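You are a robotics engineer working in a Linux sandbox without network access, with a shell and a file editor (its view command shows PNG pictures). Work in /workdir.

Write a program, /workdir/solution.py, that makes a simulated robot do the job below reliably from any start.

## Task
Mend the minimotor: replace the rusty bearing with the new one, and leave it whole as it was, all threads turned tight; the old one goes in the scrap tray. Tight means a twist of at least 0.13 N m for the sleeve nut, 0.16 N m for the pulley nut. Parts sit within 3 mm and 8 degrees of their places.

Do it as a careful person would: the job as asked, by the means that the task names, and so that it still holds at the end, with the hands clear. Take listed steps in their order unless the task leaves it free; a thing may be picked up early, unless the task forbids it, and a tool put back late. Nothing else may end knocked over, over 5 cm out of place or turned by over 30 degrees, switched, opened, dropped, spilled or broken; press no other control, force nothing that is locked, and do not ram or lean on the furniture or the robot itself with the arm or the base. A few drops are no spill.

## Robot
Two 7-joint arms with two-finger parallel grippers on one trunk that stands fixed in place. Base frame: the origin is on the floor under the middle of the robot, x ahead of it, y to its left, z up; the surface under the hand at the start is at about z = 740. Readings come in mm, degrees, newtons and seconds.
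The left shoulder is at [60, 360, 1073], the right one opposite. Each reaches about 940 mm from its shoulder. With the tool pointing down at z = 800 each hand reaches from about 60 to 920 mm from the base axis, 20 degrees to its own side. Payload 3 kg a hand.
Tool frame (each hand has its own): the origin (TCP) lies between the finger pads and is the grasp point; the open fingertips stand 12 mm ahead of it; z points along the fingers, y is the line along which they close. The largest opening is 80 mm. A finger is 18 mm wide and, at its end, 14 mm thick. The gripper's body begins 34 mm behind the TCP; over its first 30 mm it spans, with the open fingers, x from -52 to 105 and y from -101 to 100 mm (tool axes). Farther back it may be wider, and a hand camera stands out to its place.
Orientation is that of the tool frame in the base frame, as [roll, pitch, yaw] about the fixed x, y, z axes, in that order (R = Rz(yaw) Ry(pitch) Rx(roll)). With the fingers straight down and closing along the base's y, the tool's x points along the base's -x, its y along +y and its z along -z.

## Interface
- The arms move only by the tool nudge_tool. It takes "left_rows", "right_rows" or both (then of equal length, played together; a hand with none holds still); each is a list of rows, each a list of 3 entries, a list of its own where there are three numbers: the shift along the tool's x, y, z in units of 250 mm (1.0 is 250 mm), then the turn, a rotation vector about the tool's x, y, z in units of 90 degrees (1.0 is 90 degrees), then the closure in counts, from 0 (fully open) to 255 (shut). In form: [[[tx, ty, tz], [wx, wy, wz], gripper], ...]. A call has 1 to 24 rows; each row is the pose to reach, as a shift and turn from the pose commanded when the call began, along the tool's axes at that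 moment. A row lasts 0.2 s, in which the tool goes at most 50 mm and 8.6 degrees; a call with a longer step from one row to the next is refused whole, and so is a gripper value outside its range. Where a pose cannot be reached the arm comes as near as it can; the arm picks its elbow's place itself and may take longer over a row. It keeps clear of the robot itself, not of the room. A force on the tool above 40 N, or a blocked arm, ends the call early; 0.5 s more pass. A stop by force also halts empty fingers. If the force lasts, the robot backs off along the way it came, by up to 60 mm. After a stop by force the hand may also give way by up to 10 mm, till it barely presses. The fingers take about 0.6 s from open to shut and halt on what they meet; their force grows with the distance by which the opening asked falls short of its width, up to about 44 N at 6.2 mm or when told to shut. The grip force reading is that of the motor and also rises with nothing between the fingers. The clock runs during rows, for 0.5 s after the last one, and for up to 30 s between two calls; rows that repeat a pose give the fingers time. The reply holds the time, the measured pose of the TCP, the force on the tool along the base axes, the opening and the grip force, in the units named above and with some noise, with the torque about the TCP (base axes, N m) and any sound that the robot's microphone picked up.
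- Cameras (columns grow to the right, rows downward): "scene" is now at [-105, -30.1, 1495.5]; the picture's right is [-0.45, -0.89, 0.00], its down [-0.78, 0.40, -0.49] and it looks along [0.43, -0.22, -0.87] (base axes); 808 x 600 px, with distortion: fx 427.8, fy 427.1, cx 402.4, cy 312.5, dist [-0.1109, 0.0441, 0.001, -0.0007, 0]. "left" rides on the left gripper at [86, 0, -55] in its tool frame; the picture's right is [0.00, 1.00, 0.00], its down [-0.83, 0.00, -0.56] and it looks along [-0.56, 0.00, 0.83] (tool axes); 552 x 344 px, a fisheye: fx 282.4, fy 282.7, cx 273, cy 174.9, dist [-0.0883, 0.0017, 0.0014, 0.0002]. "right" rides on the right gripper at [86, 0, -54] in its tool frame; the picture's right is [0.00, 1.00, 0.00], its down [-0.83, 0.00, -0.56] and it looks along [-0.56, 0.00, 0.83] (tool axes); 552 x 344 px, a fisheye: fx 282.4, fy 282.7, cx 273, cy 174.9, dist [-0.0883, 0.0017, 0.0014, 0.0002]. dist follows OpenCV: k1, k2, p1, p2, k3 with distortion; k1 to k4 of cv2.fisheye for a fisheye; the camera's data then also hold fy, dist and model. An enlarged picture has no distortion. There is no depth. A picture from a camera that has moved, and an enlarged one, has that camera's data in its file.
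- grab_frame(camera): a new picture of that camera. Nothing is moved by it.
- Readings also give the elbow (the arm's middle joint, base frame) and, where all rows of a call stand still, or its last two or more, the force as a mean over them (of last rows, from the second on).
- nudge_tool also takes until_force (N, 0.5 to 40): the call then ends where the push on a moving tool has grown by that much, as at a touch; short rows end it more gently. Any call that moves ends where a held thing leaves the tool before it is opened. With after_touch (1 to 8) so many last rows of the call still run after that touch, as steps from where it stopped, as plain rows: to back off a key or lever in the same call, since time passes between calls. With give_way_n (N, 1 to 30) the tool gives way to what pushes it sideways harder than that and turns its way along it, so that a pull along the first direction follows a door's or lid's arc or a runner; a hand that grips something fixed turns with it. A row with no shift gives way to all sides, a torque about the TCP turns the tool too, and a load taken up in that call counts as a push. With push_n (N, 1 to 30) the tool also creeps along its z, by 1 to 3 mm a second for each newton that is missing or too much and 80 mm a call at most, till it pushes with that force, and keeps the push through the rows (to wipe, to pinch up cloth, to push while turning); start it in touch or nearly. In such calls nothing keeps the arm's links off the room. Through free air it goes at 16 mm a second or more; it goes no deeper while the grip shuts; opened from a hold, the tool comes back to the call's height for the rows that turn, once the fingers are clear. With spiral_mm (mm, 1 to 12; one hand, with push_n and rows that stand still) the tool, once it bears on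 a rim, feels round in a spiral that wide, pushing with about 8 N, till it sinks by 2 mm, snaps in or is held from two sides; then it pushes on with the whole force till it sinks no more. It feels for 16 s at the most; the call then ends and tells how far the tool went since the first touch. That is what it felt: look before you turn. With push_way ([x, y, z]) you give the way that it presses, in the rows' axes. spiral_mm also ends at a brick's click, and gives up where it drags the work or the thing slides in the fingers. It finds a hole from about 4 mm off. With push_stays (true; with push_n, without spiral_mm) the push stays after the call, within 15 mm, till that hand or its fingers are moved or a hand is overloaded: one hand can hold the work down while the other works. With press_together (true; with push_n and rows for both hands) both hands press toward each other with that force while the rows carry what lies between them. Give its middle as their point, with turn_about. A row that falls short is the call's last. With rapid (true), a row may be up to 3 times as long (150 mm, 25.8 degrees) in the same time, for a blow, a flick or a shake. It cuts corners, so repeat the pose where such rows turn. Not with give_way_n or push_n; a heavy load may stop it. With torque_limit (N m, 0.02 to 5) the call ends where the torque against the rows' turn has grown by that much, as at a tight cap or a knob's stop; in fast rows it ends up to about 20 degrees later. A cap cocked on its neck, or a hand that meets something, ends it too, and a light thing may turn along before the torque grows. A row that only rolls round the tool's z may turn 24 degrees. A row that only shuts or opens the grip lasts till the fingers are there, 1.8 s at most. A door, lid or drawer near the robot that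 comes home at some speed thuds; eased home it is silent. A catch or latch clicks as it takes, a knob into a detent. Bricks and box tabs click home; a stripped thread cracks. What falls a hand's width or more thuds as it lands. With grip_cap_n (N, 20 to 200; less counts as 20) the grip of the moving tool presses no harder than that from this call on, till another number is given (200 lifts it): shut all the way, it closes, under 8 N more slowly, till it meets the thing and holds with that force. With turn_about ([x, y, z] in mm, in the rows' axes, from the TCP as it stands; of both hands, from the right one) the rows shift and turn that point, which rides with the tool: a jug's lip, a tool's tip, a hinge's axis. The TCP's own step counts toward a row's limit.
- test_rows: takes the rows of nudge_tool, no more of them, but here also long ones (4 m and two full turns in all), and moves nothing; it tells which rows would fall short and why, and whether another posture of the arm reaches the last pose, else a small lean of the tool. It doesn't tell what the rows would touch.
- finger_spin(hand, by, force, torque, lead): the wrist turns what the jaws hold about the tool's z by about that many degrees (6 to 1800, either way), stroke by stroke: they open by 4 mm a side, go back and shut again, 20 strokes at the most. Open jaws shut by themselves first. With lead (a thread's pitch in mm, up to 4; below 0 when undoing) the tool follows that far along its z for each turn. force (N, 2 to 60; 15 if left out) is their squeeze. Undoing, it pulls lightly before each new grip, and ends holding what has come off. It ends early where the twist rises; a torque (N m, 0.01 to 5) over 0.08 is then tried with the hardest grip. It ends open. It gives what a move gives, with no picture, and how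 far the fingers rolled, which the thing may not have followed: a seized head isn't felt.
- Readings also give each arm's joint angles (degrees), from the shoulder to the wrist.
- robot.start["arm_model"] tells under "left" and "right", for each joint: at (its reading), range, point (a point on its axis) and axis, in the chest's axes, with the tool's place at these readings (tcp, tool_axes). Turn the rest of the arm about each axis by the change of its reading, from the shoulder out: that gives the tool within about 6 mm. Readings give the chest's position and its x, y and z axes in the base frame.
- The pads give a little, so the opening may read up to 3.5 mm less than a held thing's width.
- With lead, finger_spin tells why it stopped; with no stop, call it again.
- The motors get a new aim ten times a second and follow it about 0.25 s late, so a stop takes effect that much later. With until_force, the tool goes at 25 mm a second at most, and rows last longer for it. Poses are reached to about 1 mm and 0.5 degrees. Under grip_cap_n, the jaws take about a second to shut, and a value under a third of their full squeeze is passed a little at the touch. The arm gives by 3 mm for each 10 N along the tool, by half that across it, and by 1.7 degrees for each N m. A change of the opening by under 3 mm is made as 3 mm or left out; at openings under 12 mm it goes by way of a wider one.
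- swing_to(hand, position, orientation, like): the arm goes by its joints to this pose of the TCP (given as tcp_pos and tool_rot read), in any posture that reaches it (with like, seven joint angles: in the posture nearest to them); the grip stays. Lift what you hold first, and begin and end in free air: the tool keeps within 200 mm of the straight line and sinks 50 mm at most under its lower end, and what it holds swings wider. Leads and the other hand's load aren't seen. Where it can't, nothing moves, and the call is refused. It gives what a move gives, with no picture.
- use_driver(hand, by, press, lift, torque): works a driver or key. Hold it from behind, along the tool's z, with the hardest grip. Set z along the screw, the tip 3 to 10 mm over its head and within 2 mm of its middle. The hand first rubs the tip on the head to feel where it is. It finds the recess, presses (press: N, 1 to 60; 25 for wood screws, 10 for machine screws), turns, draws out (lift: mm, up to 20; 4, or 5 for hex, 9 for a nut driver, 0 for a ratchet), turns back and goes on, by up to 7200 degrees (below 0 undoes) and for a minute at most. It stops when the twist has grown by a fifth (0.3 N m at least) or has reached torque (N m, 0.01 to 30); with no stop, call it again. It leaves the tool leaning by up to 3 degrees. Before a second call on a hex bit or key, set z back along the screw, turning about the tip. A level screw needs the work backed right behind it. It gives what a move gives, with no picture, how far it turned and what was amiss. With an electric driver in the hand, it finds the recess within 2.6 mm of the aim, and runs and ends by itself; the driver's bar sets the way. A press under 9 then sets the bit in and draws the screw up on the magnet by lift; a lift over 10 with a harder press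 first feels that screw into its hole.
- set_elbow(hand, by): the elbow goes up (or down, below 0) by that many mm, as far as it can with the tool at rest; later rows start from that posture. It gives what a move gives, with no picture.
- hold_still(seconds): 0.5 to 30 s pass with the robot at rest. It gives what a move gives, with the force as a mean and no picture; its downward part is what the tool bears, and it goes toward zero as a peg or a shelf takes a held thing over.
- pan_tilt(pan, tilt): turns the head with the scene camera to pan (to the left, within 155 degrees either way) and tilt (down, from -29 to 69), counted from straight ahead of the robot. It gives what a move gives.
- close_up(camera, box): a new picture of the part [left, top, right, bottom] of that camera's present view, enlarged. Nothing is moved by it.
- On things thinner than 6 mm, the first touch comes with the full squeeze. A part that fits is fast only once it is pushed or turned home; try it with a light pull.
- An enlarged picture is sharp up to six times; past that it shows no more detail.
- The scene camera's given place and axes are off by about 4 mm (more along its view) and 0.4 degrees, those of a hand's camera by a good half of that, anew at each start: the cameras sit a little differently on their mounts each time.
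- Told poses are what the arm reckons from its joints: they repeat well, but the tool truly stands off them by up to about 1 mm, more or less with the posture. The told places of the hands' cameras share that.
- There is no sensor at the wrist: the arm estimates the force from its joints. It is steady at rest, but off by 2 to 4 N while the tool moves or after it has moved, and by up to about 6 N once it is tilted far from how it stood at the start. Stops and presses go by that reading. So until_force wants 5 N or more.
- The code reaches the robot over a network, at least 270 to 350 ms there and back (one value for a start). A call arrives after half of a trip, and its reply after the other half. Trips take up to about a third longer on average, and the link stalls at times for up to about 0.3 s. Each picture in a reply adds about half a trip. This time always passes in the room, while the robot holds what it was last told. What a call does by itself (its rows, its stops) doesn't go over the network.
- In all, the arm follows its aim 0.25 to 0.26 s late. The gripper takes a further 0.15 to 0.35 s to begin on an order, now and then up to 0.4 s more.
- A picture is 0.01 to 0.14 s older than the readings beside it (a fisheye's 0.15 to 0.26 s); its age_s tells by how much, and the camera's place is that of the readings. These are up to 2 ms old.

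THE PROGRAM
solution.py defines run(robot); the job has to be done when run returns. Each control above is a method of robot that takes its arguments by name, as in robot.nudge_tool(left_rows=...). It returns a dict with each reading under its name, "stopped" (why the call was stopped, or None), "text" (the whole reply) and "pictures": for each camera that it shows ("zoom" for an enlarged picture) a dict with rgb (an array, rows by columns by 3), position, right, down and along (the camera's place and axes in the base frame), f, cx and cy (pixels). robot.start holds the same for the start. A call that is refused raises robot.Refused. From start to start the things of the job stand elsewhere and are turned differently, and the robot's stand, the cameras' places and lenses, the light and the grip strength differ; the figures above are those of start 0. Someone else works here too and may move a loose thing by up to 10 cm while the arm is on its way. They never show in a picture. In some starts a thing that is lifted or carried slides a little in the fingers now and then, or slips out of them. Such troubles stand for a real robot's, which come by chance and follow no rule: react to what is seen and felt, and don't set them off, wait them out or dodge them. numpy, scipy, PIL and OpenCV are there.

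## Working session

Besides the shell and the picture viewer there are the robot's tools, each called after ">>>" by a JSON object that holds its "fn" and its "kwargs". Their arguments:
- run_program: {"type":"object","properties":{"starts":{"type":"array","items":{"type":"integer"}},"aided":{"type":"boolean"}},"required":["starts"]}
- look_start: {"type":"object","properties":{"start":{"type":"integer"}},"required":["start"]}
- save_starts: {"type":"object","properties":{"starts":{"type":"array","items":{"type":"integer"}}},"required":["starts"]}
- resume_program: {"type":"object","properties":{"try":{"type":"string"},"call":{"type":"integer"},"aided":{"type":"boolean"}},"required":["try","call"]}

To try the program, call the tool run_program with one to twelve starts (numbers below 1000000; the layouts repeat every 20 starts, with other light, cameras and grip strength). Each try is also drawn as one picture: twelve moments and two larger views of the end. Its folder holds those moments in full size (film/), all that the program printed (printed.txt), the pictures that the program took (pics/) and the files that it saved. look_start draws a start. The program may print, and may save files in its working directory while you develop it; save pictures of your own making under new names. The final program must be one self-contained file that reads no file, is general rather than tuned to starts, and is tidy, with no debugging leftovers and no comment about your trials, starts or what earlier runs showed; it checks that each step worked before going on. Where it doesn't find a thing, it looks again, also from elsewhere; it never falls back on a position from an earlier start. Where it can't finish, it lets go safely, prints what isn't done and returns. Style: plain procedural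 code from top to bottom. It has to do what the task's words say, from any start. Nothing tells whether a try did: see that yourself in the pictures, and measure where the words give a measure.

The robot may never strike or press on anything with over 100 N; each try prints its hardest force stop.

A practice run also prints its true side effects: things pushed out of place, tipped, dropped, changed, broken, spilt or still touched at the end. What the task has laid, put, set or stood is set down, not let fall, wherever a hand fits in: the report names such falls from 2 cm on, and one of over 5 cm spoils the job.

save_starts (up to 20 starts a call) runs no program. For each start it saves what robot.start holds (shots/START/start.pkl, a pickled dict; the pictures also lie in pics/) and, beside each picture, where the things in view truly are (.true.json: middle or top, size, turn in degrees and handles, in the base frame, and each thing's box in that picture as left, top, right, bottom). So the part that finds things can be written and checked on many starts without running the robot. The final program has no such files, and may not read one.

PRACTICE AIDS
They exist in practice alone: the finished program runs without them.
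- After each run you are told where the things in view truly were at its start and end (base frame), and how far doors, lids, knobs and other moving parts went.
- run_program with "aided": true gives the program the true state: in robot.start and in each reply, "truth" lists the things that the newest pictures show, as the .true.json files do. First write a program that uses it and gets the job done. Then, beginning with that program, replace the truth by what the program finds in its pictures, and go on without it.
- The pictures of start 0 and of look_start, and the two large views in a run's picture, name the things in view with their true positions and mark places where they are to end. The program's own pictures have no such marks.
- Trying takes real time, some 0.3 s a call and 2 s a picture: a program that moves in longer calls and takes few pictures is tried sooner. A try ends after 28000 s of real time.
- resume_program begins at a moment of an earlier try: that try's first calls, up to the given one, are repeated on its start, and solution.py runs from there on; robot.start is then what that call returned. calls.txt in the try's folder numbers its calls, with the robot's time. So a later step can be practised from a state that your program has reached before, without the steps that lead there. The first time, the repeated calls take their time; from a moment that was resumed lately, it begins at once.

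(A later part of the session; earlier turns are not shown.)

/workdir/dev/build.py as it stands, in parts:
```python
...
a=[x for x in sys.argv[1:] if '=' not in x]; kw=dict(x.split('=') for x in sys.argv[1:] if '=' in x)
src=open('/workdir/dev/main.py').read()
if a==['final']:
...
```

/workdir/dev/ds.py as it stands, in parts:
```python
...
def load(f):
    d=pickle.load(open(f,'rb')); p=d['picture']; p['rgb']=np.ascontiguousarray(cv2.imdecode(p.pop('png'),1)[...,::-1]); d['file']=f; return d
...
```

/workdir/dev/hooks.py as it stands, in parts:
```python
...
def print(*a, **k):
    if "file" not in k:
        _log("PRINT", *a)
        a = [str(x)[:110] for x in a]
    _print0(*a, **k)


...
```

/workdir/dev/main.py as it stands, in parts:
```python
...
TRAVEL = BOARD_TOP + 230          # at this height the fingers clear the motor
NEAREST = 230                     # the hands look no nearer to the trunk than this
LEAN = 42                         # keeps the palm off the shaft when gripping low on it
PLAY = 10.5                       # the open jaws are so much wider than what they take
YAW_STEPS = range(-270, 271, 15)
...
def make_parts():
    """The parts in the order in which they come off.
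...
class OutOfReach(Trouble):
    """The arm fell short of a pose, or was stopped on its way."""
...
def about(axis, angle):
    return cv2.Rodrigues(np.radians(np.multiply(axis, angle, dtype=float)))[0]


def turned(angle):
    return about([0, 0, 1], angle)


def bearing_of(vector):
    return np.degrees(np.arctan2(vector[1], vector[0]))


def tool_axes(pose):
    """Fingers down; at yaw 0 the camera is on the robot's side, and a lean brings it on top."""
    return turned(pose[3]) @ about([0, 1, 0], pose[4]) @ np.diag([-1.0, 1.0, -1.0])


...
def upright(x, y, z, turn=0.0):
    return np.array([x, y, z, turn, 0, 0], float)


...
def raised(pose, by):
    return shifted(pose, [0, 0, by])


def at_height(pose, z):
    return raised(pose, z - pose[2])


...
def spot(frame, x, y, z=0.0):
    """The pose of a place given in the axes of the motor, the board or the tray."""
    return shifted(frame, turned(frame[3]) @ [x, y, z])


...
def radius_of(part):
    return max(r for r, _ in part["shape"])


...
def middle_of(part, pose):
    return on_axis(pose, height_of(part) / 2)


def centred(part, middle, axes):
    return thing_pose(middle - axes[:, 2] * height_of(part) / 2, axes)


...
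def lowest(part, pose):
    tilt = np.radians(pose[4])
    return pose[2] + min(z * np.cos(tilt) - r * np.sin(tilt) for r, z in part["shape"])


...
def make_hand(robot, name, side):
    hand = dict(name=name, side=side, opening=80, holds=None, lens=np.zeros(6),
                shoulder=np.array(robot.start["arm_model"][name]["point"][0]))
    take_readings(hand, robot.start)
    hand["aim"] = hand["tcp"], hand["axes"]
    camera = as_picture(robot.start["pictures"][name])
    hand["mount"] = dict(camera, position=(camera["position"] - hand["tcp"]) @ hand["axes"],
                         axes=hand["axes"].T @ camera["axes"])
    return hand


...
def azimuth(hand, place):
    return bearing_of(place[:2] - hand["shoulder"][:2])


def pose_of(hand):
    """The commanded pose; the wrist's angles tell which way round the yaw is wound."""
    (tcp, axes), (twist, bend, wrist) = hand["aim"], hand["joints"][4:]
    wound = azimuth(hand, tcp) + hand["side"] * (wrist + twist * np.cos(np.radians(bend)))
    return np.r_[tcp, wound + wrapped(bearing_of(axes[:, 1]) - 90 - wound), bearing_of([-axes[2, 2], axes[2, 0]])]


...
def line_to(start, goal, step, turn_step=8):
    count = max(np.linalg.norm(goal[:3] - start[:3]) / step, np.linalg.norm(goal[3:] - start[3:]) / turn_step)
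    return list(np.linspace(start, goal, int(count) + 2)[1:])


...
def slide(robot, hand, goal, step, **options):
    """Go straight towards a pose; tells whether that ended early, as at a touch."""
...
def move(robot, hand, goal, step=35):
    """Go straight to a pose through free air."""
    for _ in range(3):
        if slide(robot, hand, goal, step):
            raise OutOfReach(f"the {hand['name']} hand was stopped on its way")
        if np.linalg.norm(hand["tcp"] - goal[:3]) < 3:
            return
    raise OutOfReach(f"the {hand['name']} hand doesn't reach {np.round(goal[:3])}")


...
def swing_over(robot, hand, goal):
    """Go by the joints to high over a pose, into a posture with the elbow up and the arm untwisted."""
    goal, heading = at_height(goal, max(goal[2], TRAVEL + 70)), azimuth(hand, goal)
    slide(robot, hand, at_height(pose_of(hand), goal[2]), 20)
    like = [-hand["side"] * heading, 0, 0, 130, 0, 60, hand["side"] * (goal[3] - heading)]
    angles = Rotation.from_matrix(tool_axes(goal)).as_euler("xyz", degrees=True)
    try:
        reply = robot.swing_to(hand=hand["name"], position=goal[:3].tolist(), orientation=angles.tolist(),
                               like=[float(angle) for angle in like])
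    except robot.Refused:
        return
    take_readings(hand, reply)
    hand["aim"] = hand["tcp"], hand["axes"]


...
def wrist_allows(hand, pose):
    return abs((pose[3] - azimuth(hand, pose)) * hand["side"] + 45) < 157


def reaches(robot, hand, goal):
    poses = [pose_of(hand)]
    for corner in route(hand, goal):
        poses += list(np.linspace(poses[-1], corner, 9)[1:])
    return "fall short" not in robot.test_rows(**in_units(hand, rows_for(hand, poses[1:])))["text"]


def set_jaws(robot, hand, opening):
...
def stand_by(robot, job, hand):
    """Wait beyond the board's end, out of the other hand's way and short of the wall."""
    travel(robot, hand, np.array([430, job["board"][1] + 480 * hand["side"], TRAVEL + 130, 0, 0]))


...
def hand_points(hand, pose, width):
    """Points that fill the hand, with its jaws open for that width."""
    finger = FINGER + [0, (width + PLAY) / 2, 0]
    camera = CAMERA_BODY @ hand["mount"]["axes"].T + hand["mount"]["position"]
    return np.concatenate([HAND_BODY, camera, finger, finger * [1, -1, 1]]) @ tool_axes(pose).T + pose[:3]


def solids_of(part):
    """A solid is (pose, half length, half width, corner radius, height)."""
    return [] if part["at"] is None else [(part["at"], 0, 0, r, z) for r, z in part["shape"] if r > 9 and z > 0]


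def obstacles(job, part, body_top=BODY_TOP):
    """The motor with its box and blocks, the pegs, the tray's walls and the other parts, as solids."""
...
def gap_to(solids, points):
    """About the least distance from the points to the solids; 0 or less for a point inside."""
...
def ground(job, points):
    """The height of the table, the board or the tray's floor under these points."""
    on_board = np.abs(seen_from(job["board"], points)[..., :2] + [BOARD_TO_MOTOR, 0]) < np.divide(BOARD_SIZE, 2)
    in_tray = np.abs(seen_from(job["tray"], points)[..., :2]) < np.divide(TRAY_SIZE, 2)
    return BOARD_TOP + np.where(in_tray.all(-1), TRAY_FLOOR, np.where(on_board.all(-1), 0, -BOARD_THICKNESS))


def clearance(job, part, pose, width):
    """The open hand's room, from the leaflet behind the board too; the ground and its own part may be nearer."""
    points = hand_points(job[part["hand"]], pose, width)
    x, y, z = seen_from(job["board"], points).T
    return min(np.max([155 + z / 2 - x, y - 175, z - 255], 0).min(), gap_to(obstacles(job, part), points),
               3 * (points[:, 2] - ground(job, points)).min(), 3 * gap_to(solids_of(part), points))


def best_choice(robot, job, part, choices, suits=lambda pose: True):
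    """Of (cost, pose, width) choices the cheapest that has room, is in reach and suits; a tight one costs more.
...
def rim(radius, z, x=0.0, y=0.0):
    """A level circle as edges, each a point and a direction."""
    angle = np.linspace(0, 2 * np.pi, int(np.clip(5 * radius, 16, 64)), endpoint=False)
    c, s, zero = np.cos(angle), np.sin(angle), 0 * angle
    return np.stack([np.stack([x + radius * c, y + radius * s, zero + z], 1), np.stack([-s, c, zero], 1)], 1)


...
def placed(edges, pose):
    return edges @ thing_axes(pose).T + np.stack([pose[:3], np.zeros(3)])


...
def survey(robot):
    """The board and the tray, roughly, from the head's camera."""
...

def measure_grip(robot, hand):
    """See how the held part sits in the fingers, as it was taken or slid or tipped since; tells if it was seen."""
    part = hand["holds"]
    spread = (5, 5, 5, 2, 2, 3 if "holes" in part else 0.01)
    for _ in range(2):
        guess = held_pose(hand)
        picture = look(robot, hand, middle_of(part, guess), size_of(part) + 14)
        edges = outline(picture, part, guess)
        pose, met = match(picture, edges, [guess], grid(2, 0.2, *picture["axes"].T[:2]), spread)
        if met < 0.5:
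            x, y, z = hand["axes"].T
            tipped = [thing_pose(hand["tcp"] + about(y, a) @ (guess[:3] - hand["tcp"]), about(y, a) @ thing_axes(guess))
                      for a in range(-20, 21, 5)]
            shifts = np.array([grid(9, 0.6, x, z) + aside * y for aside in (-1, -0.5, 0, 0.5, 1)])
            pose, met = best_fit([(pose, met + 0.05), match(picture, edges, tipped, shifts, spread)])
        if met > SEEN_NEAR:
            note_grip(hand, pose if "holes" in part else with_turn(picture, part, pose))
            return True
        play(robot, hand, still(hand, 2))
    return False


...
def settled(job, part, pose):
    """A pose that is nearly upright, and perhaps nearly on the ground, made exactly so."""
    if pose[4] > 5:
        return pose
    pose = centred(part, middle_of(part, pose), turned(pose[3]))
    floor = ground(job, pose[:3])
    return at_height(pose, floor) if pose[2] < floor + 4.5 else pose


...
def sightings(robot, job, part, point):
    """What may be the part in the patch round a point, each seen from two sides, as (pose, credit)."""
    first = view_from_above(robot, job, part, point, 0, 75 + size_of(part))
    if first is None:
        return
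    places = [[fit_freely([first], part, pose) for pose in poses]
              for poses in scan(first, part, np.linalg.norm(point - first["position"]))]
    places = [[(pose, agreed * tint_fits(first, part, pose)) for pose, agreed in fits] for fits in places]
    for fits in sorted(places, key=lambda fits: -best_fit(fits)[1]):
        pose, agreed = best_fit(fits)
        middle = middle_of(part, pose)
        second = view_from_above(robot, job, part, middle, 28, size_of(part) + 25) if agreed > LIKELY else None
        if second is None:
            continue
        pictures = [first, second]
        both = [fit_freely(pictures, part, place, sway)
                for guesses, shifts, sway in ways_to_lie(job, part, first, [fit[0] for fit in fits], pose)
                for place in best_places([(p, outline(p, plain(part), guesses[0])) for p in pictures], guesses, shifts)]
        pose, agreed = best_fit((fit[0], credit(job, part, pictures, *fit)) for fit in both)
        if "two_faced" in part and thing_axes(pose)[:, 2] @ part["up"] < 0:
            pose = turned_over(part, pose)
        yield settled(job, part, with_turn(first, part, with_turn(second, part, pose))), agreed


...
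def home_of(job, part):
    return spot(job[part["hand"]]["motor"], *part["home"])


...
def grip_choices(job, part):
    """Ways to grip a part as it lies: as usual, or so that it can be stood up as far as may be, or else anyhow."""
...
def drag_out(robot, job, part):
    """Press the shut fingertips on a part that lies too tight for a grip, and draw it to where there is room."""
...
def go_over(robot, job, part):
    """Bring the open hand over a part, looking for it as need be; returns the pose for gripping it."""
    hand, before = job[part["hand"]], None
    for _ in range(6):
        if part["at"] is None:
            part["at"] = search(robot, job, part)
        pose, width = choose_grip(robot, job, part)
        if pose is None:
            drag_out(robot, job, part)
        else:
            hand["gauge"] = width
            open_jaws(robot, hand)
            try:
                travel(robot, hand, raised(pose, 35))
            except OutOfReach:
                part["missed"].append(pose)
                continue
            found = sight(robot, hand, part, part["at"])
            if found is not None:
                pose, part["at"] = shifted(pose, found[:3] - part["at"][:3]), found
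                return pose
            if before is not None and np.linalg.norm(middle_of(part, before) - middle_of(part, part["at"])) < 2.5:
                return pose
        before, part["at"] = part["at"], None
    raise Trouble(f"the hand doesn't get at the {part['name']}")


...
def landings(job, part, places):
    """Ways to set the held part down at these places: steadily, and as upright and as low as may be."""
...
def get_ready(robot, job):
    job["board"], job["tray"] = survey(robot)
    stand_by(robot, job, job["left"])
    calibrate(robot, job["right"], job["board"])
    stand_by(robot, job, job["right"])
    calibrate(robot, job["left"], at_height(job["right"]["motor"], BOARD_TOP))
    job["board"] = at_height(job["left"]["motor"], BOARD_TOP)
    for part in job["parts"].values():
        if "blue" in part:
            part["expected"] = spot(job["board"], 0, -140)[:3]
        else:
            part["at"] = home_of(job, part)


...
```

View /workdir/view/a.png

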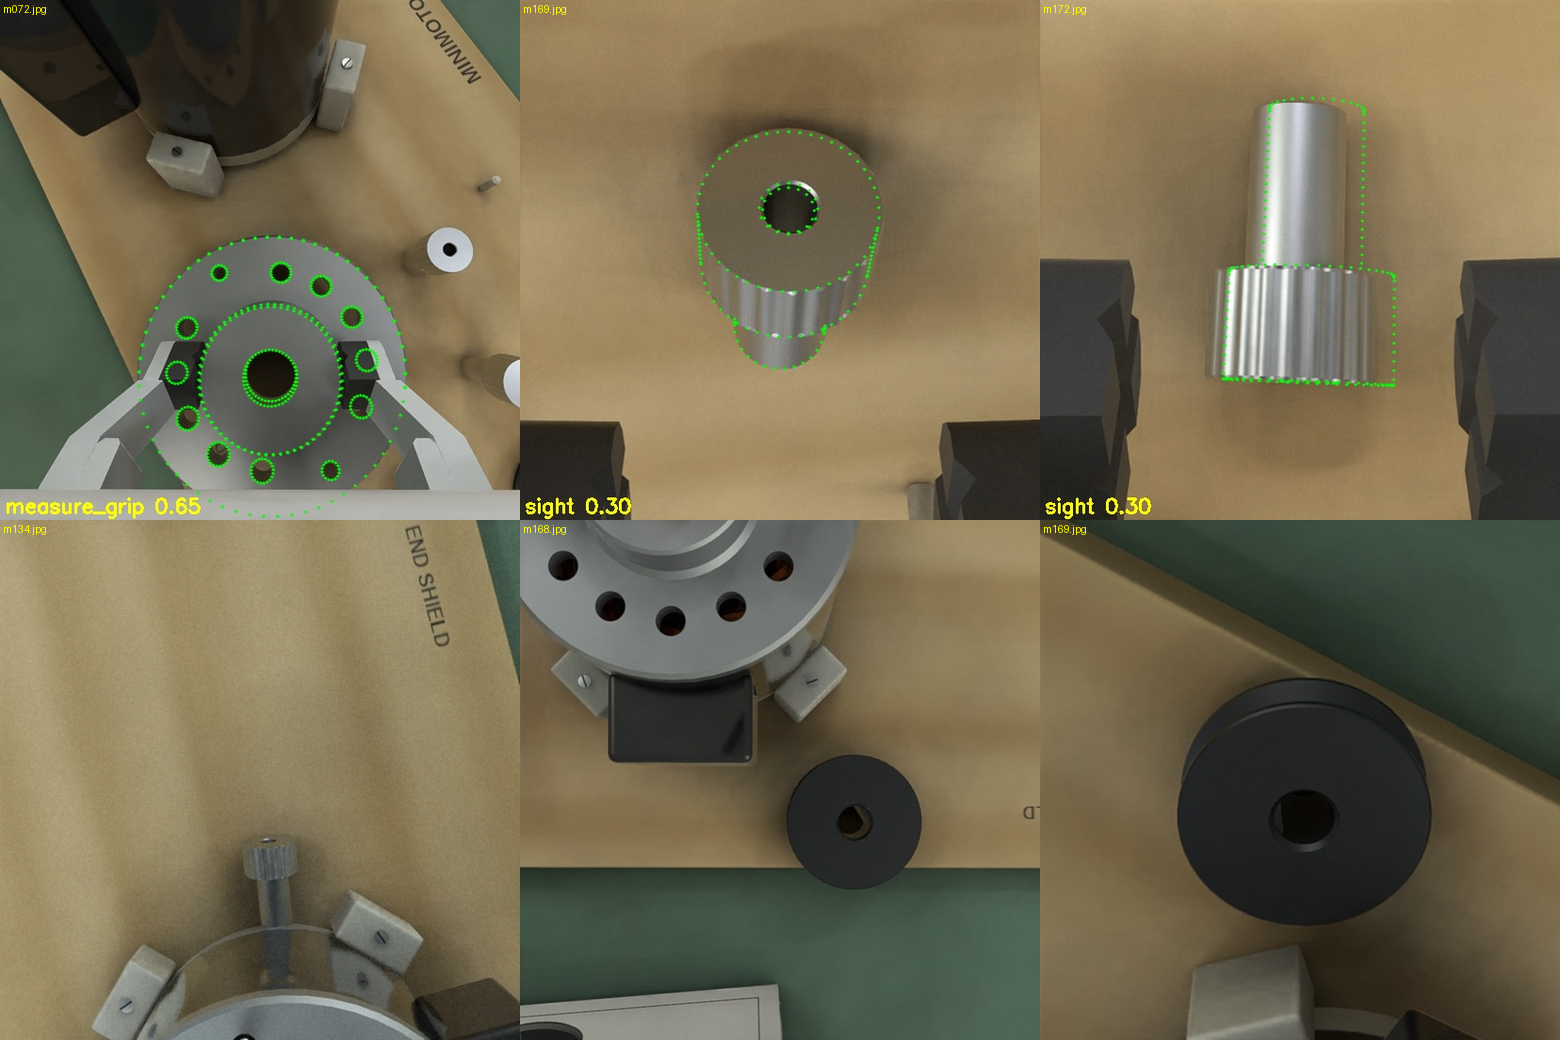

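```bash
cd /workdir && ls runs/036_start106/film runs/036_start106 | grep -v "^[ms][0-9]" | tr '\n' ' '; grep -n "truth" runs/036_start106/log.txt | tail -3 | cut -c1-300; python3 - <<'E'
import pickle,glob
for f in sorted(glob.glob('/workdir/runs/036_start106/m06*.pkl')):
    d=pickle.load(open(f,'rb'))
    if d.get('truth'): print(f,[(x['name'],x.get('centre'),x.get('tilt')) for x in d['truth'] if 'centre' in x and any(k in x['name'] for k in('nut','collar','pulley'))])
E
python3 dev/lg.py 036_start106 440 460 1 | cut -c1-200
```

```text
runs/036_start106: calls.txt film film.png log.txt pics printed.txt solution.py state00.pkl state01.pkl state02.pkl state03.pkl state04.pkl state05.pkl state06.pkl  runs/036_start106/film: 00_0s.png 01_35s.png 02_65s.png 03_103s.png 04_144s.png 05_203s.png 06_254s.png 07_357s.png 08_444s.png 09_617s.png 10_724s.png 11_818s.png 719: 426  784.5            truth [('end shield', [556.0, 143.0, 871.0], -89.0), ('rusty bearing', [555.0, 144.0, 871.0], -89.0)]
721: 426  784.5            truth [('end shield', [556.0, 143.0, 871.0], -89.0), ('rusty bearing', [555.0, 144.0, 871.0], -89.0)]
738: 437  803.9            truth [('end shield', [610.0, 294.0, 789.0], -89.0)]
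/workdir/runs/036_start106/m060.pkl [('drive pulley', [520.0, 425.0, 769.0], 0), ('sleeve nut', [525.0, 351.0, 773.0], 0), ('sleeve nut', [614.0, 280.0, 767.0], 90), ('pulley nut', [655.0, 395.0, 764.0], 0)]
/workdir/runs/036_start106/m062.pkl [('shaft collar', [580.0, 386.0, 763.0], 0), ('drive pulley', [520.0, 425.0, 769.0], 0), ('sleeve nut', [525.0, 351.0, 773.0], 0), ('sleeve nut', [614.0, 280.0, 767.0], 90), ('pulley nut', [655.0, 395.0, 764.0], 0)]
/workdir/runs/036_start106/m063.pkl [('drive pulley', [520.0, 425.0, 769.0], 0), ('sleeve nut', [525.0, 351.0, 773.0], 0), ('sleeve nut', [614.0, 280.0, 767.0], 90), ('pulley nut', [655.0, 395.0, 764.0], 0)]
440 808.0 . l 12r {uf: 6} [609.2 295.1 797.9] [-179.9 -42.5 -120.5] F [0.9 0.5 -1.6] M [-0.25] w 49.4 g 42.1 STOP r5 touch
440 808.0 ! park Trouble there is no free place for the end shield
440 808.0 ! handle Trouble there is no free place for the end shield
440 808.0 OUTCOME FAIL end shield from call 421 there is no free place for the end shield
440 808.0 PRINT Stopped: there is no free place for the end shield. Not done: take off the end shield look at the rusty bearing scrap the rusty bearing press on the new bearing look at the new bearing
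440 808.0 > withdraw
441 809.5 . l 10r {uf: 6} [609.4 295.3 797.9] [-179.8 -42.5 -120.6] F [0.8 0.4 -1.4] M [-0.25] w 49.4 g 42.1 STOP r3 touch
442 810.7 . l 1r [609.4 295.6 798.0] [-179.8 -42.5 -120.5] F [0.5 0.5 0.7] M [-0.23] w 60.4 g 0.1
443 813.0 . l 7r [609.7 295.3 987.2] [179.8 -42.6 -120.6] F [1.0 0.5 -0.7] M [-0.21] w 60.4 g 0.2
444 816.4 . l 13r [430.8 625.4 1117.4] [-179.8 -0.1 -180.0] F [0.9 0.6 -0.8] M [-0.07] w 60.4 g 0.1
445 817.6 . r 2r [429.6 -334.5 1117.2] [180.0 0.1 180.0] F [0.3 -0.6 1.6] M [-0.12] w 80.0 g 0.0
445 817.6 END
```

View /workdir/runs/036_start106/film.png

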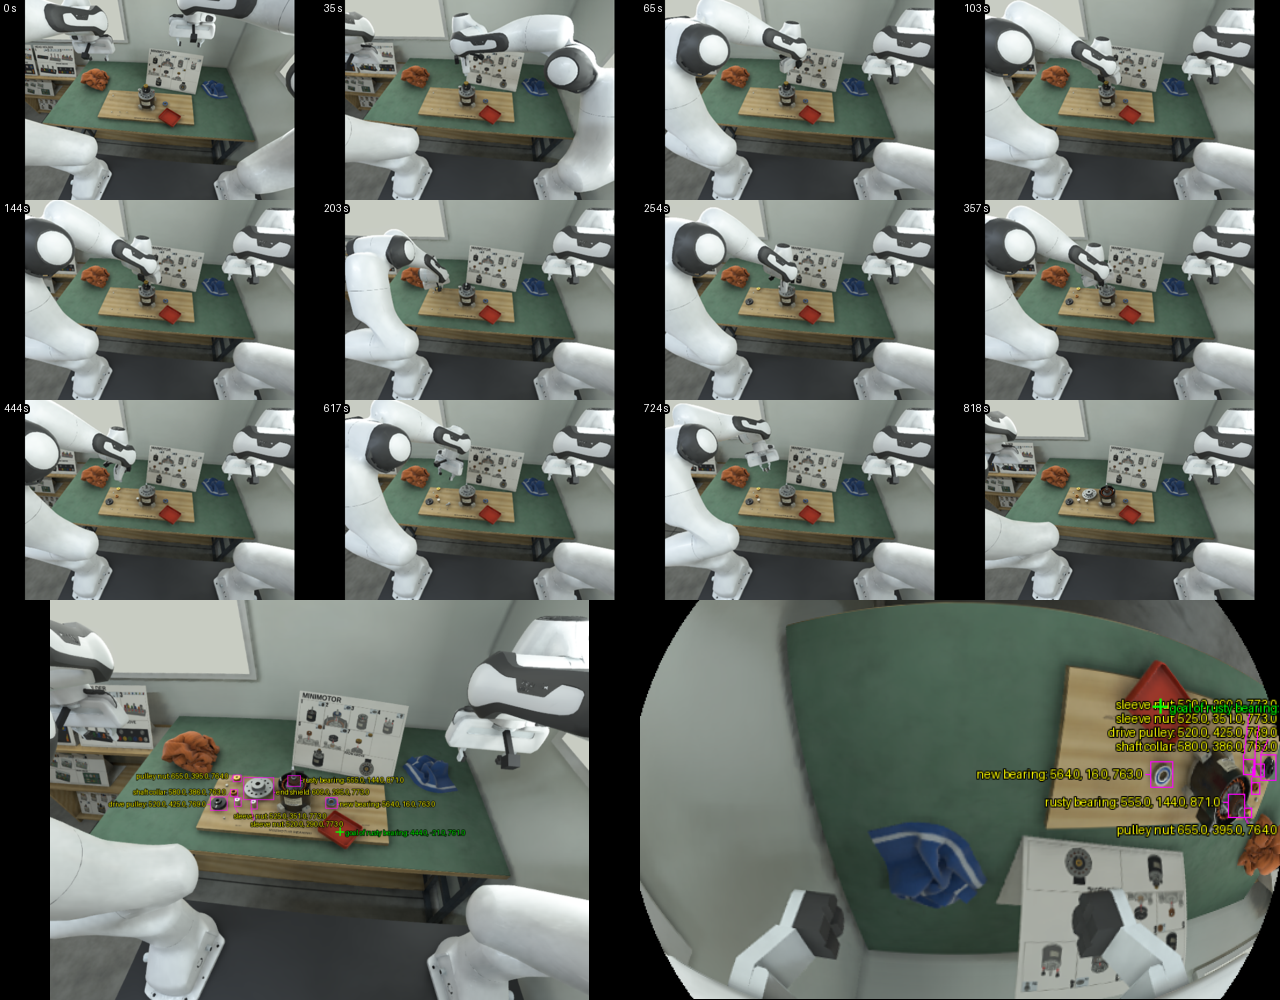

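```bash
cd /workdir && cp dev/main.py dev/main_v3d.py && python3 - <<'E'
p='dev/main.py'; s=open(p).read()
def rep(a,b):
    global s
    assert s.count(a)==1,(s.count(a),a)
    s=s.replace(a,b)
rep('''NEAREST = 230                     # the hands look no nearer to the trunk than this
''','''NEAREST = 230                     # the hands look no nearer to the trunk than this
ELBOW_ROOM = 575                  # a joint farther than this to the motor's right is too near the wall
''')
rep('''    hand = dict(name=name, side=side, opening=80, holds=None, lens=np.zeros(6),
                shoulder=np.array(robot.start["arm_model"][name]["point"][0]))
''','''    hand = dict(name=name, side=side, opening=80, holds=None, lens=np.zeros(6), arm=robot.start["arm_model"][name],
                chest=np.array(robot.start["chest position"]))
''')
rep('''    return bearing_of(place[:2] - hand["shoulder"][:2])
''','''    return bearing_of(place[:2] - hand["arm"]["point"][0][:2])


def arm_at(hand, joints):
    """The joints' places and axes, the TCP and the tool's axes at these joint angles."""
    arm, shift, turn, places, axes = hand["arm"], hand["chest"], np.eye(3), [], []
    for point, axis, angle in zip(arm["point"], arm["axis"], np.subtract(joints, arm["at"])):
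        places.append(shift + turn @ point)
        axes.append(turn @ axis)
        turn = turn @ about(axis, angle)
        shift = places[-1] - turn @ point
    return np.array(places), np.array(axes), shift + turn @ arm["tcp"], turn @ np.transpose(arm["tool_axes"])


def postures(hand, joints, poses):
    """The joint angles with which the arm will follow these poses, for it turns its joints as little as it can."""
    path = [np.array(joints, float)]
    for pose in np.repeat(poses, 2, axis=0):
        places, axes, tcp, tool = arm_at(hand, path[-1])
        off = np.r_[(pose[:3] - tcp) / 300, Rotation.from_matrix(tool_axes(pose) @ tool.T).as_rotvec()]
        change = np.degrees(np.linalg.pinv(np.c_[np.cross(axes, tcp - places) / 300, axes].T, 1e-3) @ off)
        path.append(np.clip(path[-1] + change / max(1, np.abs(change).max() / 15), *np.transpose(hand["arm"]["range"])))
    return path


def easy_posture(hand, pose):
    """The joint angles for a pose with the elbow up and the arm untwisted."""
    heading = azimuth(hand, pose)
    about_so = [heading * hand["arm"]["axis"][0][2], 0, 0, 130, 0, 60, hand["side"] * (pose[3] - heading)]
    return postures(hand, about_so, [pose] * 6)[-1]


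def clears_wall(hand, path):
    """Whether the arm keeps off the wall in these postures, or at least comes no nearer to it."""
    now, *then = (arm_at(hand, joints)[0][2:, 1].min() for joints in [hand["joints"], *path])
    return min(then) > min(hand["wall"], now - 3)
''')
rep('''    for _ in range(3):
        if slide(robot, hand, goal, step):
''','''    for _ in range(3):
        if not clears_wall(hand, postures(hand, hand["joints"], line_to(pose_of(hand), goal, 35))):
            raise OutOfReach(f"the {hand['name']} arm would touch the wall")
        if slide(robot, hand, goal, step):
''')
rep('''    """Go by the joints to high over a pose, into a posture with the elbow up and the arm untwisted."""
    goal, heading = at_height(goal, max(goal[2], TRAVEL + 70)), azimuth(hand, goal)
    slide(robot, hand, at_height(pose_of(hand), goal[2]), 20)
    like = [-hand["side"] * heading, 0, 0, 130, 0, 60, hand["side"] * (goal[3] - heading)]
    angles = Rotation.from_matrix(tool_axes(goal)).as_euler("xyz", degrees=True)
    try:
        reply = robot.swing_to(hand=hand["name"], position=goal[:3].tolist(), orientation=angles.tolist(),
                               like=[float(angle) for angle in like])
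''','''    """Go by the joints to high over a pose, into the easy posture."""
    goal = at_height(goal, max(goal[2], TRAVEL + 70))
    like, angles = easy_posture(hand, goal), Rotation.from_matrix(tool_axes(goal)).as_euler("xyz", degrees=True)
    if not clears_wall(hand, np.linspace(hand["joints"], like, 12)):
        return
    slide(robot, hand, at_height(pose_of(hand), goal[2]), 20)
    try:
        reply = robot.swing_to(hand=hand["name"], position=goal[:3].tolist(), orientation=angles.tolist(),
                               like=like.tolist())
''')
rep('''        poses += list(np.linspace(poses[-1], corner, 9)[1:])
    return "fall short" not in''','''        poses += list(np.linspace(poses[-1], corner, 9)[1:])
    if not clears_wall(hand, [easy_posture(hand, goal)]):
        return False
    return "fall short" not in''')
rep('''    job["board"], job["tray"] = survey(robot)
    stand_by(robot, job, job["left"])
''','''    job["board"], job["tray"] = survey(robot)
    job["left"]["wall"] = job["right"]["wall"] = job["board"][1] - ELBOW_ROOM
    stand_by(robot, job, job["left"])
''')
rep("np.array([430, job[\"board\"][1] + 480","np.array([500, job[\"board\"][1] + 480")
rep('''    if pose[4] > 5:
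        return pose
    pose = centred(part, middle_of(part, pose), turned(pose[3]))
    floor = ground(job, pose[:3])
    return at_height(pose, floor) if pose[2] < floor + 4.5 else pose
''','''    middle = middle_of(part, pose)
    pose = centred(part, middle, turned(pose[3])) if pose[4] < 5 else pose
    height = lowest(part, pose) - ground(job, middle)
    return raised(pose, -height) if height < 4.5 else pose
''')
rep('''"""A pose that is nearly upright, and perhaps nearly on the ground, made exactly so."""''','''"""A pose that is nearly upright, or nearly on the ground, made exactly so."""''')
rep("middle_of(part, part[\"at\"])) < 2.5:\n                return pose","middle_of(part, part[\"at\"])) < 5:\n                return pose")
rep('''    measure_grip(robot, hand)
    pose, _ = best_choice(robot, job, part, landings(job, part, [place]), lambda other: abs(other[3] - pose[3]) < 8)
    if pose is None:
        return False
    move(robot, hand, raised(pose, 12), 8)
    slide(robot, hand, raised(pose, -0.5), 1.2, until_force=6)
    if hand["tcp"][2] > pose[2] + 2.5:
        return False
''','''    for force in (6, 9):
        measure_grip(robot, hand)
        pose, _ = best_choice(robot, job, part, landings(job, part, [place]), lambda new: abs(new[3] - pose[3]) < 8)
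        if pose is None:
            return False
        move(robot, hand, raised(pose, 12), 8)
        slide(robot, hand, raised(pose, -0.5), 1.2, until_force=force)
        if hand["tcp"][2] < pose[2] + 2.5:
            break
        move(robot, hand, raised(pose, 20), 8)
    else:
        return False
''')
open(p,'w').write(s)
E
grep -n "shoulder" dev/*.py | grep -v "main_v"; python3 - <<'E'
import pickle,numpy as np
s=pickle.load(open('/workdir/shots/0/start.pkl','rb'))
print(s['arm_model']['left']['axis'],s['arm_model']['left']['point'][0],s['arm_model']['left']['range'],type(s['arm_model']['left']['point'][0]))
E
cat dev/x_drop.py; cat dev/build.py; cat /tmp/rp.py
```

```text
[[0.0, 0.0, -1.0], [0.3467, 0.938, 0.0], [0.1874, -0.0693, -0.9798], [0.4437, 0.8959, 0.0215], [-0.8608, 0.4194, 0.2885], [0.4382, 0.8989, 0.0006], [0.0009, -0.0011, 1.0]] [60.0, 360.0, 0.0] [[-164.0, 164.0], [-99.0, 99.0], [-164.0, 164.0], [6.0, 174.0], [-164.0, 164.0], [-33.0, 179.0], [-209.0, 119.0]] <class 'list'>

# ---- drop lab: the jaws open at a random row of a carry, once a part; the program has to recover
import random as _rnd
_A = dict(left=None, budget=0)
_play1, _take1, _handle1, _run1 = play, take, handle, run
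_CHANCE = dict(_LAB)


def play(robot, hand, rows, **o):
    if _A["left"] is not None and hand["holds"] and not o:
        if _A["left"] < len(rows):
            i = _A["left"]
            rows = rows[:i] + [(s, t, hand["gauge"] + PLAY) for s, t, _ in rows[i:]]
            _A["left"] = None
            _A["budget"] -= 1
            _log("FORCED DROP", hand["holds"]["name"], "at", hand["aim"][0] + hand["aim"][1] @ rows[i][0] - _A["job"]["board"][:3])
        else:
            _A["left"] -= len(rows)
    return _play1(robot, hand, rows, **o)


def take(robot, job, part):
    _A["left"], _A["job"] = None, job
    _take1(robot, job, part)
    if _A["budget"] > 0:
        if _rnd.random() < _CHANCE.get("pocket", 0):
            hand = job[part["hand"]]
            a = _rnd.uniform(0, 200) * hand["side"]
            place = spot(job["board"], *(turned(a)[:2, 0] * (56 + radius_of(part) + _rnd.uniform(1, 12))), 0)
            pose = pose_for(hand, place)
            travel(robot, hand, raised(pose, 200))
            slide(robot, hand, raised(pose, 150), 10, until_force=10)
            _A["left"] = 0
            move(robot, hand, pose_of(hand))
        _A["left"] = _rnd.randrange(1, 26)


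def handle(robot, job, part, deliver):
    key = part["name"].split()[-1] if "sleeve" not in part["name"] else "sleeve"
    _A["budget"] = int(_D["clock"] < _LIMIT - 200 and _rnd.random() < _CHANCE.get(key, 0))
    n, t = _D["n"], _D["clock"]
    try:
        _handle1(robot, job, part, deliver)
        _log("OUTCOME ok", part["name"], f"{_D['clock'] - t:.0f}s")
    except Trouble as e:
        _log("OUTCOME FAIL", part["name"], "from call", n, e)
        _print0("FAIL", part["name"], str(e)[:70])
        _A["left"] = None
        if key == "shield" or _A.get("building"):
            raise
        hand = job[part["hand"]]
        if hand["holds"]:
            raise
        move(robot, hand, at_height(pose_of(hand), TRAVEL))
    _A["left"] = None
    _A["building"] = _A.get("building") or "blue" in part


def run(robot):
    _rnd.seed(int(abs(robot.start["left_tcp_pos"][0]) * 1000 + robot.start["pictures"]["scene"]["f"] * 1000) + _SEED)
    _run1(robot)


def print(*a, **k):
    if "file" in k:
        return _print0(*a, **k)
    _log("PRINT", *a)
    if "again" not in a[0][-8:]:
        _print0(a[0][:90])


_press1 = press_home


def press_home(robot, hand):
    if _rnd.random() < _CHANCE.get("flip", 0) and not _A.get("flipped"):
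        _A["flipped"] = True
        _log("FORCED no snap")
        return False
    return _press1(robot, hand)
# usage: build.py [RUN STEP] [stop=N] | final
import sys,base64,pickle
a=[x for x in sys.argv[1:] if '=' not in x]; kw=dict(x.split('=') for x in sys.argv[1:] if '=' in x)
src=open('/workdir/dev/main.py').read()
if a==['final']:
    open('/workdir/solution.py','w').write(src); sys.exit()
res=None
if a:
    raw=open(f'/workdir/runs/{a[0]}/state{int(a[1]):02d}.pkl','rb').read(); res=base64.b64encode(raw).decode()
    print('resume at call',pickle.loads(raw)[2])
extra=open(kw['extra']).read() if 'extra' in kw else ''
open('/workdir/solution.py','w').write(src+f"\n_RESUME={res!r}\n_STOP={kw.get('stop')}\n_LIMIT={kw.get('limit',2000)}\n_SEED={kw.get('seed',0)}\n_LAB=dict({kw.get('lab','').replace(':','=')})\n"+open('/workdir/dev/hooks.py').read()+extra)
import sys; sys.path.insert(0,'/workdir/dev')
from sv import *
run=sys.argv[1]
for files in list(groups(run))[int(sys.argv[2]):int(sys.argv[3])]:
    ds,job,part,out,asked=replay(files)
    print(files[0][-8:],part['name'],[f"{m:.2f} t{p[4]:.0f} {(M.middle_of(part,p)-job['board'][:3]).round()}" for p,m in out])
```

```bash
cd /workdir && sed -i 's/about_so = \[heading \* hand\["arm"\]\["axis"\]\[0\]\[2\], 0/about_so = [-hand["side"] * heading, 0/' dev/main.py && cat > dev/room.py <<'E'
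# room.py PART [module]: map of landing poses without room for a grip
import sys,pickle,importlib,numpy as np
sys.path.insert(0,'/workdir/dev')
M=importlib.import_module(sys.argv[2] if len(sys.argv)>2 and sys.argv[2][0]=='m' else 'main')
np.set_printoptions(precision=1,suppress=True,linewidth=200)
class Rb:
    start=pickle.load(open('/workdir/shots/1/start.pkl','rb'))
    def test_rows(self,**k): return dict(text='')
rb=Rb()
def make_job(mx=505,my=45):
    job=dict(parts=M.make_parts(),left=M.make_hand(rb,'left',1),right=M.make_hand(rb,'right',-1))
    job['board']=M.upright(mx,my,M.BOARD_TOP); job['tray']=M.spot(job['board'],-60,-230)
    for h in('left','right'): job[h].update(motor=job['board'].copy(),wall=my-575)
    return job
M.reaches=lambda robot,hand,goal: True
def setup(name):
    job=make_job(); before=True
    for n,p in job['parts'].items():
        if n==name: before=False
        p['at']=M.spot(job['board'],*p['park']) if before and 'park' in p else M.home_of(job,p)
    job['parts']['new bearing']['at']=None if name=='new bearing' else M.spot(job['board'],0,-140)
    return job,job['parts'][name]
def lie(job,part,x,y,tilt,heading):
    pose=M.centred(part,M.spot(job['board'],x,y,50)[:3],M.turned(heading)@M.about([0,1,0],tilt))
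    return M.raised(pose,M.BOARD_TOP-M.lowest(part,pose))
def fits(job,part,pose):
    pts=np.concatenate([M.placed(M.rim(r,z),pose)[:,0] for r,z in part['shape']])
    return M.gap_to(M.obstacles(job,part),pts)>0
def verdict(job,part,pose):
    part['at']=pose
    ch=M.grip_choices(job,part); p,w=M.best_choice(rb,job,part,ch)
    if p is not None: return '.'
    class Stop(Exception): pass
    def stop(*a): raise Stop
    M.set_jaws=stop
    try: M.drag_out(rb,job,part)
    except Stop: return 'd'
    except M.Trouble: return 'X'
if __name__=='__main__':
    name=sys.argv[1]; job,part=setup(name); side=job[part['hand']]['side']
    ways=[(0,0)]+([(180,0)] if 'two_faced' not in part else [])+([(79,h) for h in (0,45,90,135,180)] if 'stem' in part else [])
    rs=(1,5,12,25,45)
    for tilt,h in ways:
        line=[]
        for off in rs:
            row=''
            for a in range(0,181,15):
                r=56+off+(M.radius_of(part) if tilt!=79 else 9.8+6.2*abs(np.cos(np.radians(h))))
                x,y=r*np.cos(np.radians(a)),side*r*np.sin(np.radians(a))
                pose=lie(job,part,x,y,tilt,side*a+h)
                row+=verdict(job,part,pose) if fits(job,part,pose) else ' '
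            line.append(row)
        print(f'{name:16s} t{tilt:3d} h{h:3d} |'+'|'.join(line)+'|',flush=True)
E
time (for p in "pulley nut" pulley collar "rusty bearing"; do python3 dev/room.py "$p"; done & python3 dev/room.py "left sleeve nut" > /tmp/sl.txt; wait; cat /tmp/sl.txt)
```

```text
pulley nut       t  0 h  0 |     ddd   d.|     d.d   ..|     ...   ..|X X..........|XXX..........|
pulley nut       t180 h  0 |     ddd   d.|     d.d   ..|     ...   ..|X X..........|XXX..........|
pulley           t  0 h  0 |     ...   ..|     ...   ..|     ...   ..|X X..........|XX...........|
pulley           t180 h  0 |     ...   ..|     ...   ..|     ...   ..|X X..........|XX...........|
collar           t  0 h  0 |     ddd   d.|     ddd   d.|     ...   ..|X X..........|XXX..........|
rusty bearing    t  0 h  0 |     ..d   ..|     ...   ..|     ...   ..|X X... ......|XX...   .....|
left sleeve nut  t  0 h  0 |     d.d   d.|     d.d   d.|     ...   ..|X X..........|XXd..........|
left sleeve nut  t180 h  0 |     d.d   d.|     d.d   d.|     ...   ..|X X..........|XXd..........|
left sleeve nut  t 79 h  0 |     ...   ..|     ...   ..|     ...   ..|X X..........|XXX..........|
left sleeve nut  t 79 h 45 |     ddX   ..|     ..d   ..|  X  ..dd  ..|  X..........|XXX..........|
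left sleeve nut  t 79 h 90 |     XXX   XX|     XXX   X.|    Xd.d  dd.|XXX..........|XXX..........|
left sleeve nut  t 79 h135 |             |     d..   d.|    dd..  dd.| XXX.........|XXX..........|
left sleeve nut  t 79 h180 |             |     ...   ..|     ...   ..|  X..........|XXX..........|
real	6m45.139s
user	11m25.433s
sys	0m0.236s
```

```bash
cd /workdir && cat > /tmp/room2.py <<'E'
import sys; sys.path.insert(0,'/workdir/dev')
from room import *
M.PLAY=float(sys.argv[1])
for name,ways in (('pulley nut',[(0,0)]),('collar',[(0,0)]),('left sleeve nut',[(0,0),(79,45),(79,90)])):
    job,part=setup(name)
    for tilt,h in ways:
        line=[]
        for off in (1,6):
            row=''
            for a in (68,75,82,90):
                r=56+off+(M.radius_of(part) if tilt!=79 else 9.8+6.2*abs(np.cos(np.radians(h))))
                pose=lie(job,part,r*np.cos(np.radians(a)),r*np.sin(np.radians(a)),tilt,a+h); part['at']=pose
                row+=('.' if M.best_choice(rb,job,part,M.grip_choices(job,part))[0] is not None else 'X') if fits(job,part,pose) else ' '
            line.append(row)
        print(M.PLAY,f'{name:16s} t{tilt:3d} h{h:3d} |'+'|'.join(line)+'|',flush=True)
E
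time (python3 /tmp/room2.py 10.5 > /tmp/a.txt & python3 /tmp/room2.py 5 > /tmp/b.txt; wait; cat /tmp/a.txt /tmp/b.txt); cat dev/sv.py
```

```text
10.5 pulley nut       t  0 h  0 | XXX|XX..|
10.5 collar           t  0 h  0 |XXXX|XX..|
10.5 left sleeve nut  t  0 h  0 |XXX.|XX..|
10.5 left sleeve nut  t 79 h 45 | XXX| ...|
10.5 left sleeve nut  t 79 h 90 | XXX| XXX|
5.0 pulley nut       t  0 h  0 | XXX|XX..|
5.0 collar           t  0 h  0 |XXXX|XX..|
5.0 left sleeve nut  t  0 h  0 |XXX.|XX..|
5.0 left sleeve nut  t 79 h 45 | XXX| X..|
5.0 left sleeve nut  t 79 h 90 | XXX| XXX|
# offline replay of recorded search views: sv.py 'RUNGLOB' [verbose]
import sys,time,os; sys.path.insert(0,'/workdir/dev')
from ds import *
def groups(pattern):
    for run in sorted(glob.glob(f'/workdir/runs/{pattern}')):
        cur=None
        if not os.path.exists(run+'/log.txt'): continue
        for l in open(run+'/log.txt'):
            m=re.search(r'view (m\d+) slant (\d+)',l)
            if not m: continue
            if m[2]=='0':
                if cur: yield cur
                cur=[f'{run}/{m[1]}.pkl']
            elif cur: cur.append(f'{run}/{m[1]}.pkl')
        if cur: yield cur
def job_of(d):
    parts=M.make_parts()
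    for n,a in d['ats'].items(): parts[n]['at']=a
    return dict(parts=parts,board=d['board'],tray=d['tray'])
def truths(ds):
    key=ds[0]['part'].replace('left ','').replace('right ','')
    return [np.array(x['centre']) for d in ds for x in (d['truth'] or []) if 'centre' in x and x['name'].endswith(key)]
def replay(files):
    ds=[load(f) for f in files]; job=job_of(ds[0]); part=job['parts'][ds[0]['part']]; asked=[]
    def view(robot,job,part,point,slant,radius):
        if not slant: return ds[0]['picture']
        near=[d for d in ds[1:] if np.linalg.norm((d['point'][:3]-point[:3])[:2])<15]
        asked.append((point,bool(near)))
        return min(near,key=lambda d:np.linalg.norm(d['point'][:3]-point[:3]))['picture'] if near else None
    M.view_from_above=view
    return ds,job,part,list(M.sightings(None,job,part,ds[0]['point'])),asked
if __name__=='__main__':
    for files in groups(sys.argv[1]):
        if len(sys.argv)>2 and not re.search(sys.argv[2],load(files[0])['part']): continue
        t=time.time(); ds,job,part,out,asked=replay(files); T=truths(ds)
        err=lambda p:min([np.linalg.norm(c-p) for c in T],default=99)
        inview=min([np.linalg.norm(c[:2]-ds[0]['point'][:2]) for c in T],default=999)
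        print(files[0][14:-4],part['name'],f'in {inview:.0f} z{ds[0]["point"][2]-757:.0f}',' | '.join(f'{"T" if err(M.middle_of(part,p))<3 else "f"} {m:.2f} e{err(M.middle_of(part,p)):.1f} t{p[4]:.0f}' for p,m in out),
              'unseen',[f'{err(p):.0f}' for p,ok in asked if not ok],f'{time.time()-t:.1f}s',flush=True)
real	1m21.765s
user	2m41.650s
sys	0m0.131s
```

```bash
cd /workdir && cat > /tmp/room3.py <<'E'
import sys; sys.path.insert(0,'/workdir/dev')
from room import *
def why(job,part,pose,width):
    pts=M.hand_points(job[part['hand']],pose,width); n=len(M.HAND_BODY)
    names=['palm']*275+['body']*275+['box']*275+['arm']*275+['wrist']*275+['cam']*275+['tip']*275+['fing']*275+['tip']*275+['fing']*275
    out=[]
    for i,s in enumerate(M.obstacles(job,part)):
        for k in range(10):
            g=M.gap_to([s],pts[275*k:275*k+275])
            if g<2: out.append(f'{names[275*k]}-s{i}:{g:.1f}')
    z=pts[:,2]-757
    if z.min()<0.5: out.append(f'{names[z.argmin()]}-ground:{z.min():.1f}')
    g=M.gap_to(M.solids_of(part),pts)
    if g<0.5: out.append(f'self {g:.1f}')
    return out
for name,tilt,h,a,off in (('pulley nut',0,0,90,1),('left sleeve nut',0,0,73,6),('collar',0,0,75,6)):
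    job,part=setup(name); r=56+off+M.radius_of(part)
    part['at']=pose=lie(job,part,r*np.cos(np.radians(a)),r*np.sin(np.radians(a)),tilt,a+h)
    ch=[(M.clearance(job,part,p,w),p,w) for c,p,w in M.grip_choices(job,part) if M.wrist_allows(job['left'],p)]
    ch.sort(key=lambda c:-c[0]); print(name,a,off)
    for g,p,w in ch[:5]: print(f'  {g:.1f}',p-np.r_[job['board'][:3],0,0],why(job,part,p,w))
E
python3 /tmp/room3.py
```

```text
pulley nut 90 1
  -1.0 [  0.   75.8  17.  -90.  -32. ] ['box-s0:-1.0']
  -3.4 [   1.3   75.6   17.  -105.   -32. ] ['box-s0:-3.4', 'fing-s4:0.8']
  -3.4 [ -1.3  75.6  17.  -75.  -32. ] ['box-s0:-3.4', 'fing-s5:0.8']
  -6.0 [  0.   70.8  17.  -90.  -32. ] ['box-s0:-6.0']
  -6.0 [ 1.3 75.6 17.  75.  50. ] ['cam-s12:0.8', 'cam-s27:-6.0', 'cam-s28:-6.0']
left sleeve nut 73 6
  -1.0 [ 21.   73.7  27.  -90.  -38. ] ['tip-s4:-1.0']
  -3.1 [ 21.   73.7  27.  -90.  -32. ] ['box-s0:-3.1', 'tip-s4:-0.5']
  -3.9 [ 19.7  73.5  27.  -75.  -38. ] ['box-s0:-2.4', 'tip-s0:-3.9']
  -4.0 [  24.5   72.2   27.  -135.   -38. ] ['box-s0:-0.8', 'tip-s0:-1.9', 'tip-s4:-4.0']
  -4.0 [  21.    68.7   27.  -120.   -38. ] ['box-s0:0.1', 'tip-s0:-0.5', 'tip-s4:-4.0']
collar 75 6
  -0.2 [ 19.2  76.6  17.  -90.  -32. ] ['box-s0:-0.2']
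  -3.7 [  20.5   76.4   17.  -105.   -32. ] ['tip-s4:-3.7']
  -4.0 [  21.7   75.9   17.  -120.   -32. ] ['box-s0:-0.2', 'tip-s4:-4.0', 'fing-s4:-0.5']
  -4.0 [  19.2   71.6   17.  -105.   -32. ] ['box-s0:-2.7', 'tip-s4:-4.0', 'fing-s4:1.6']
  -4.0 [22.7 75.1 17.  45.  50. ] ['tip-s0:-1.5', 'tip-s4:-4.0', 'fing-s4:-1.1', 'cam-s27:1.6', 'cam-s28:1.6']
```

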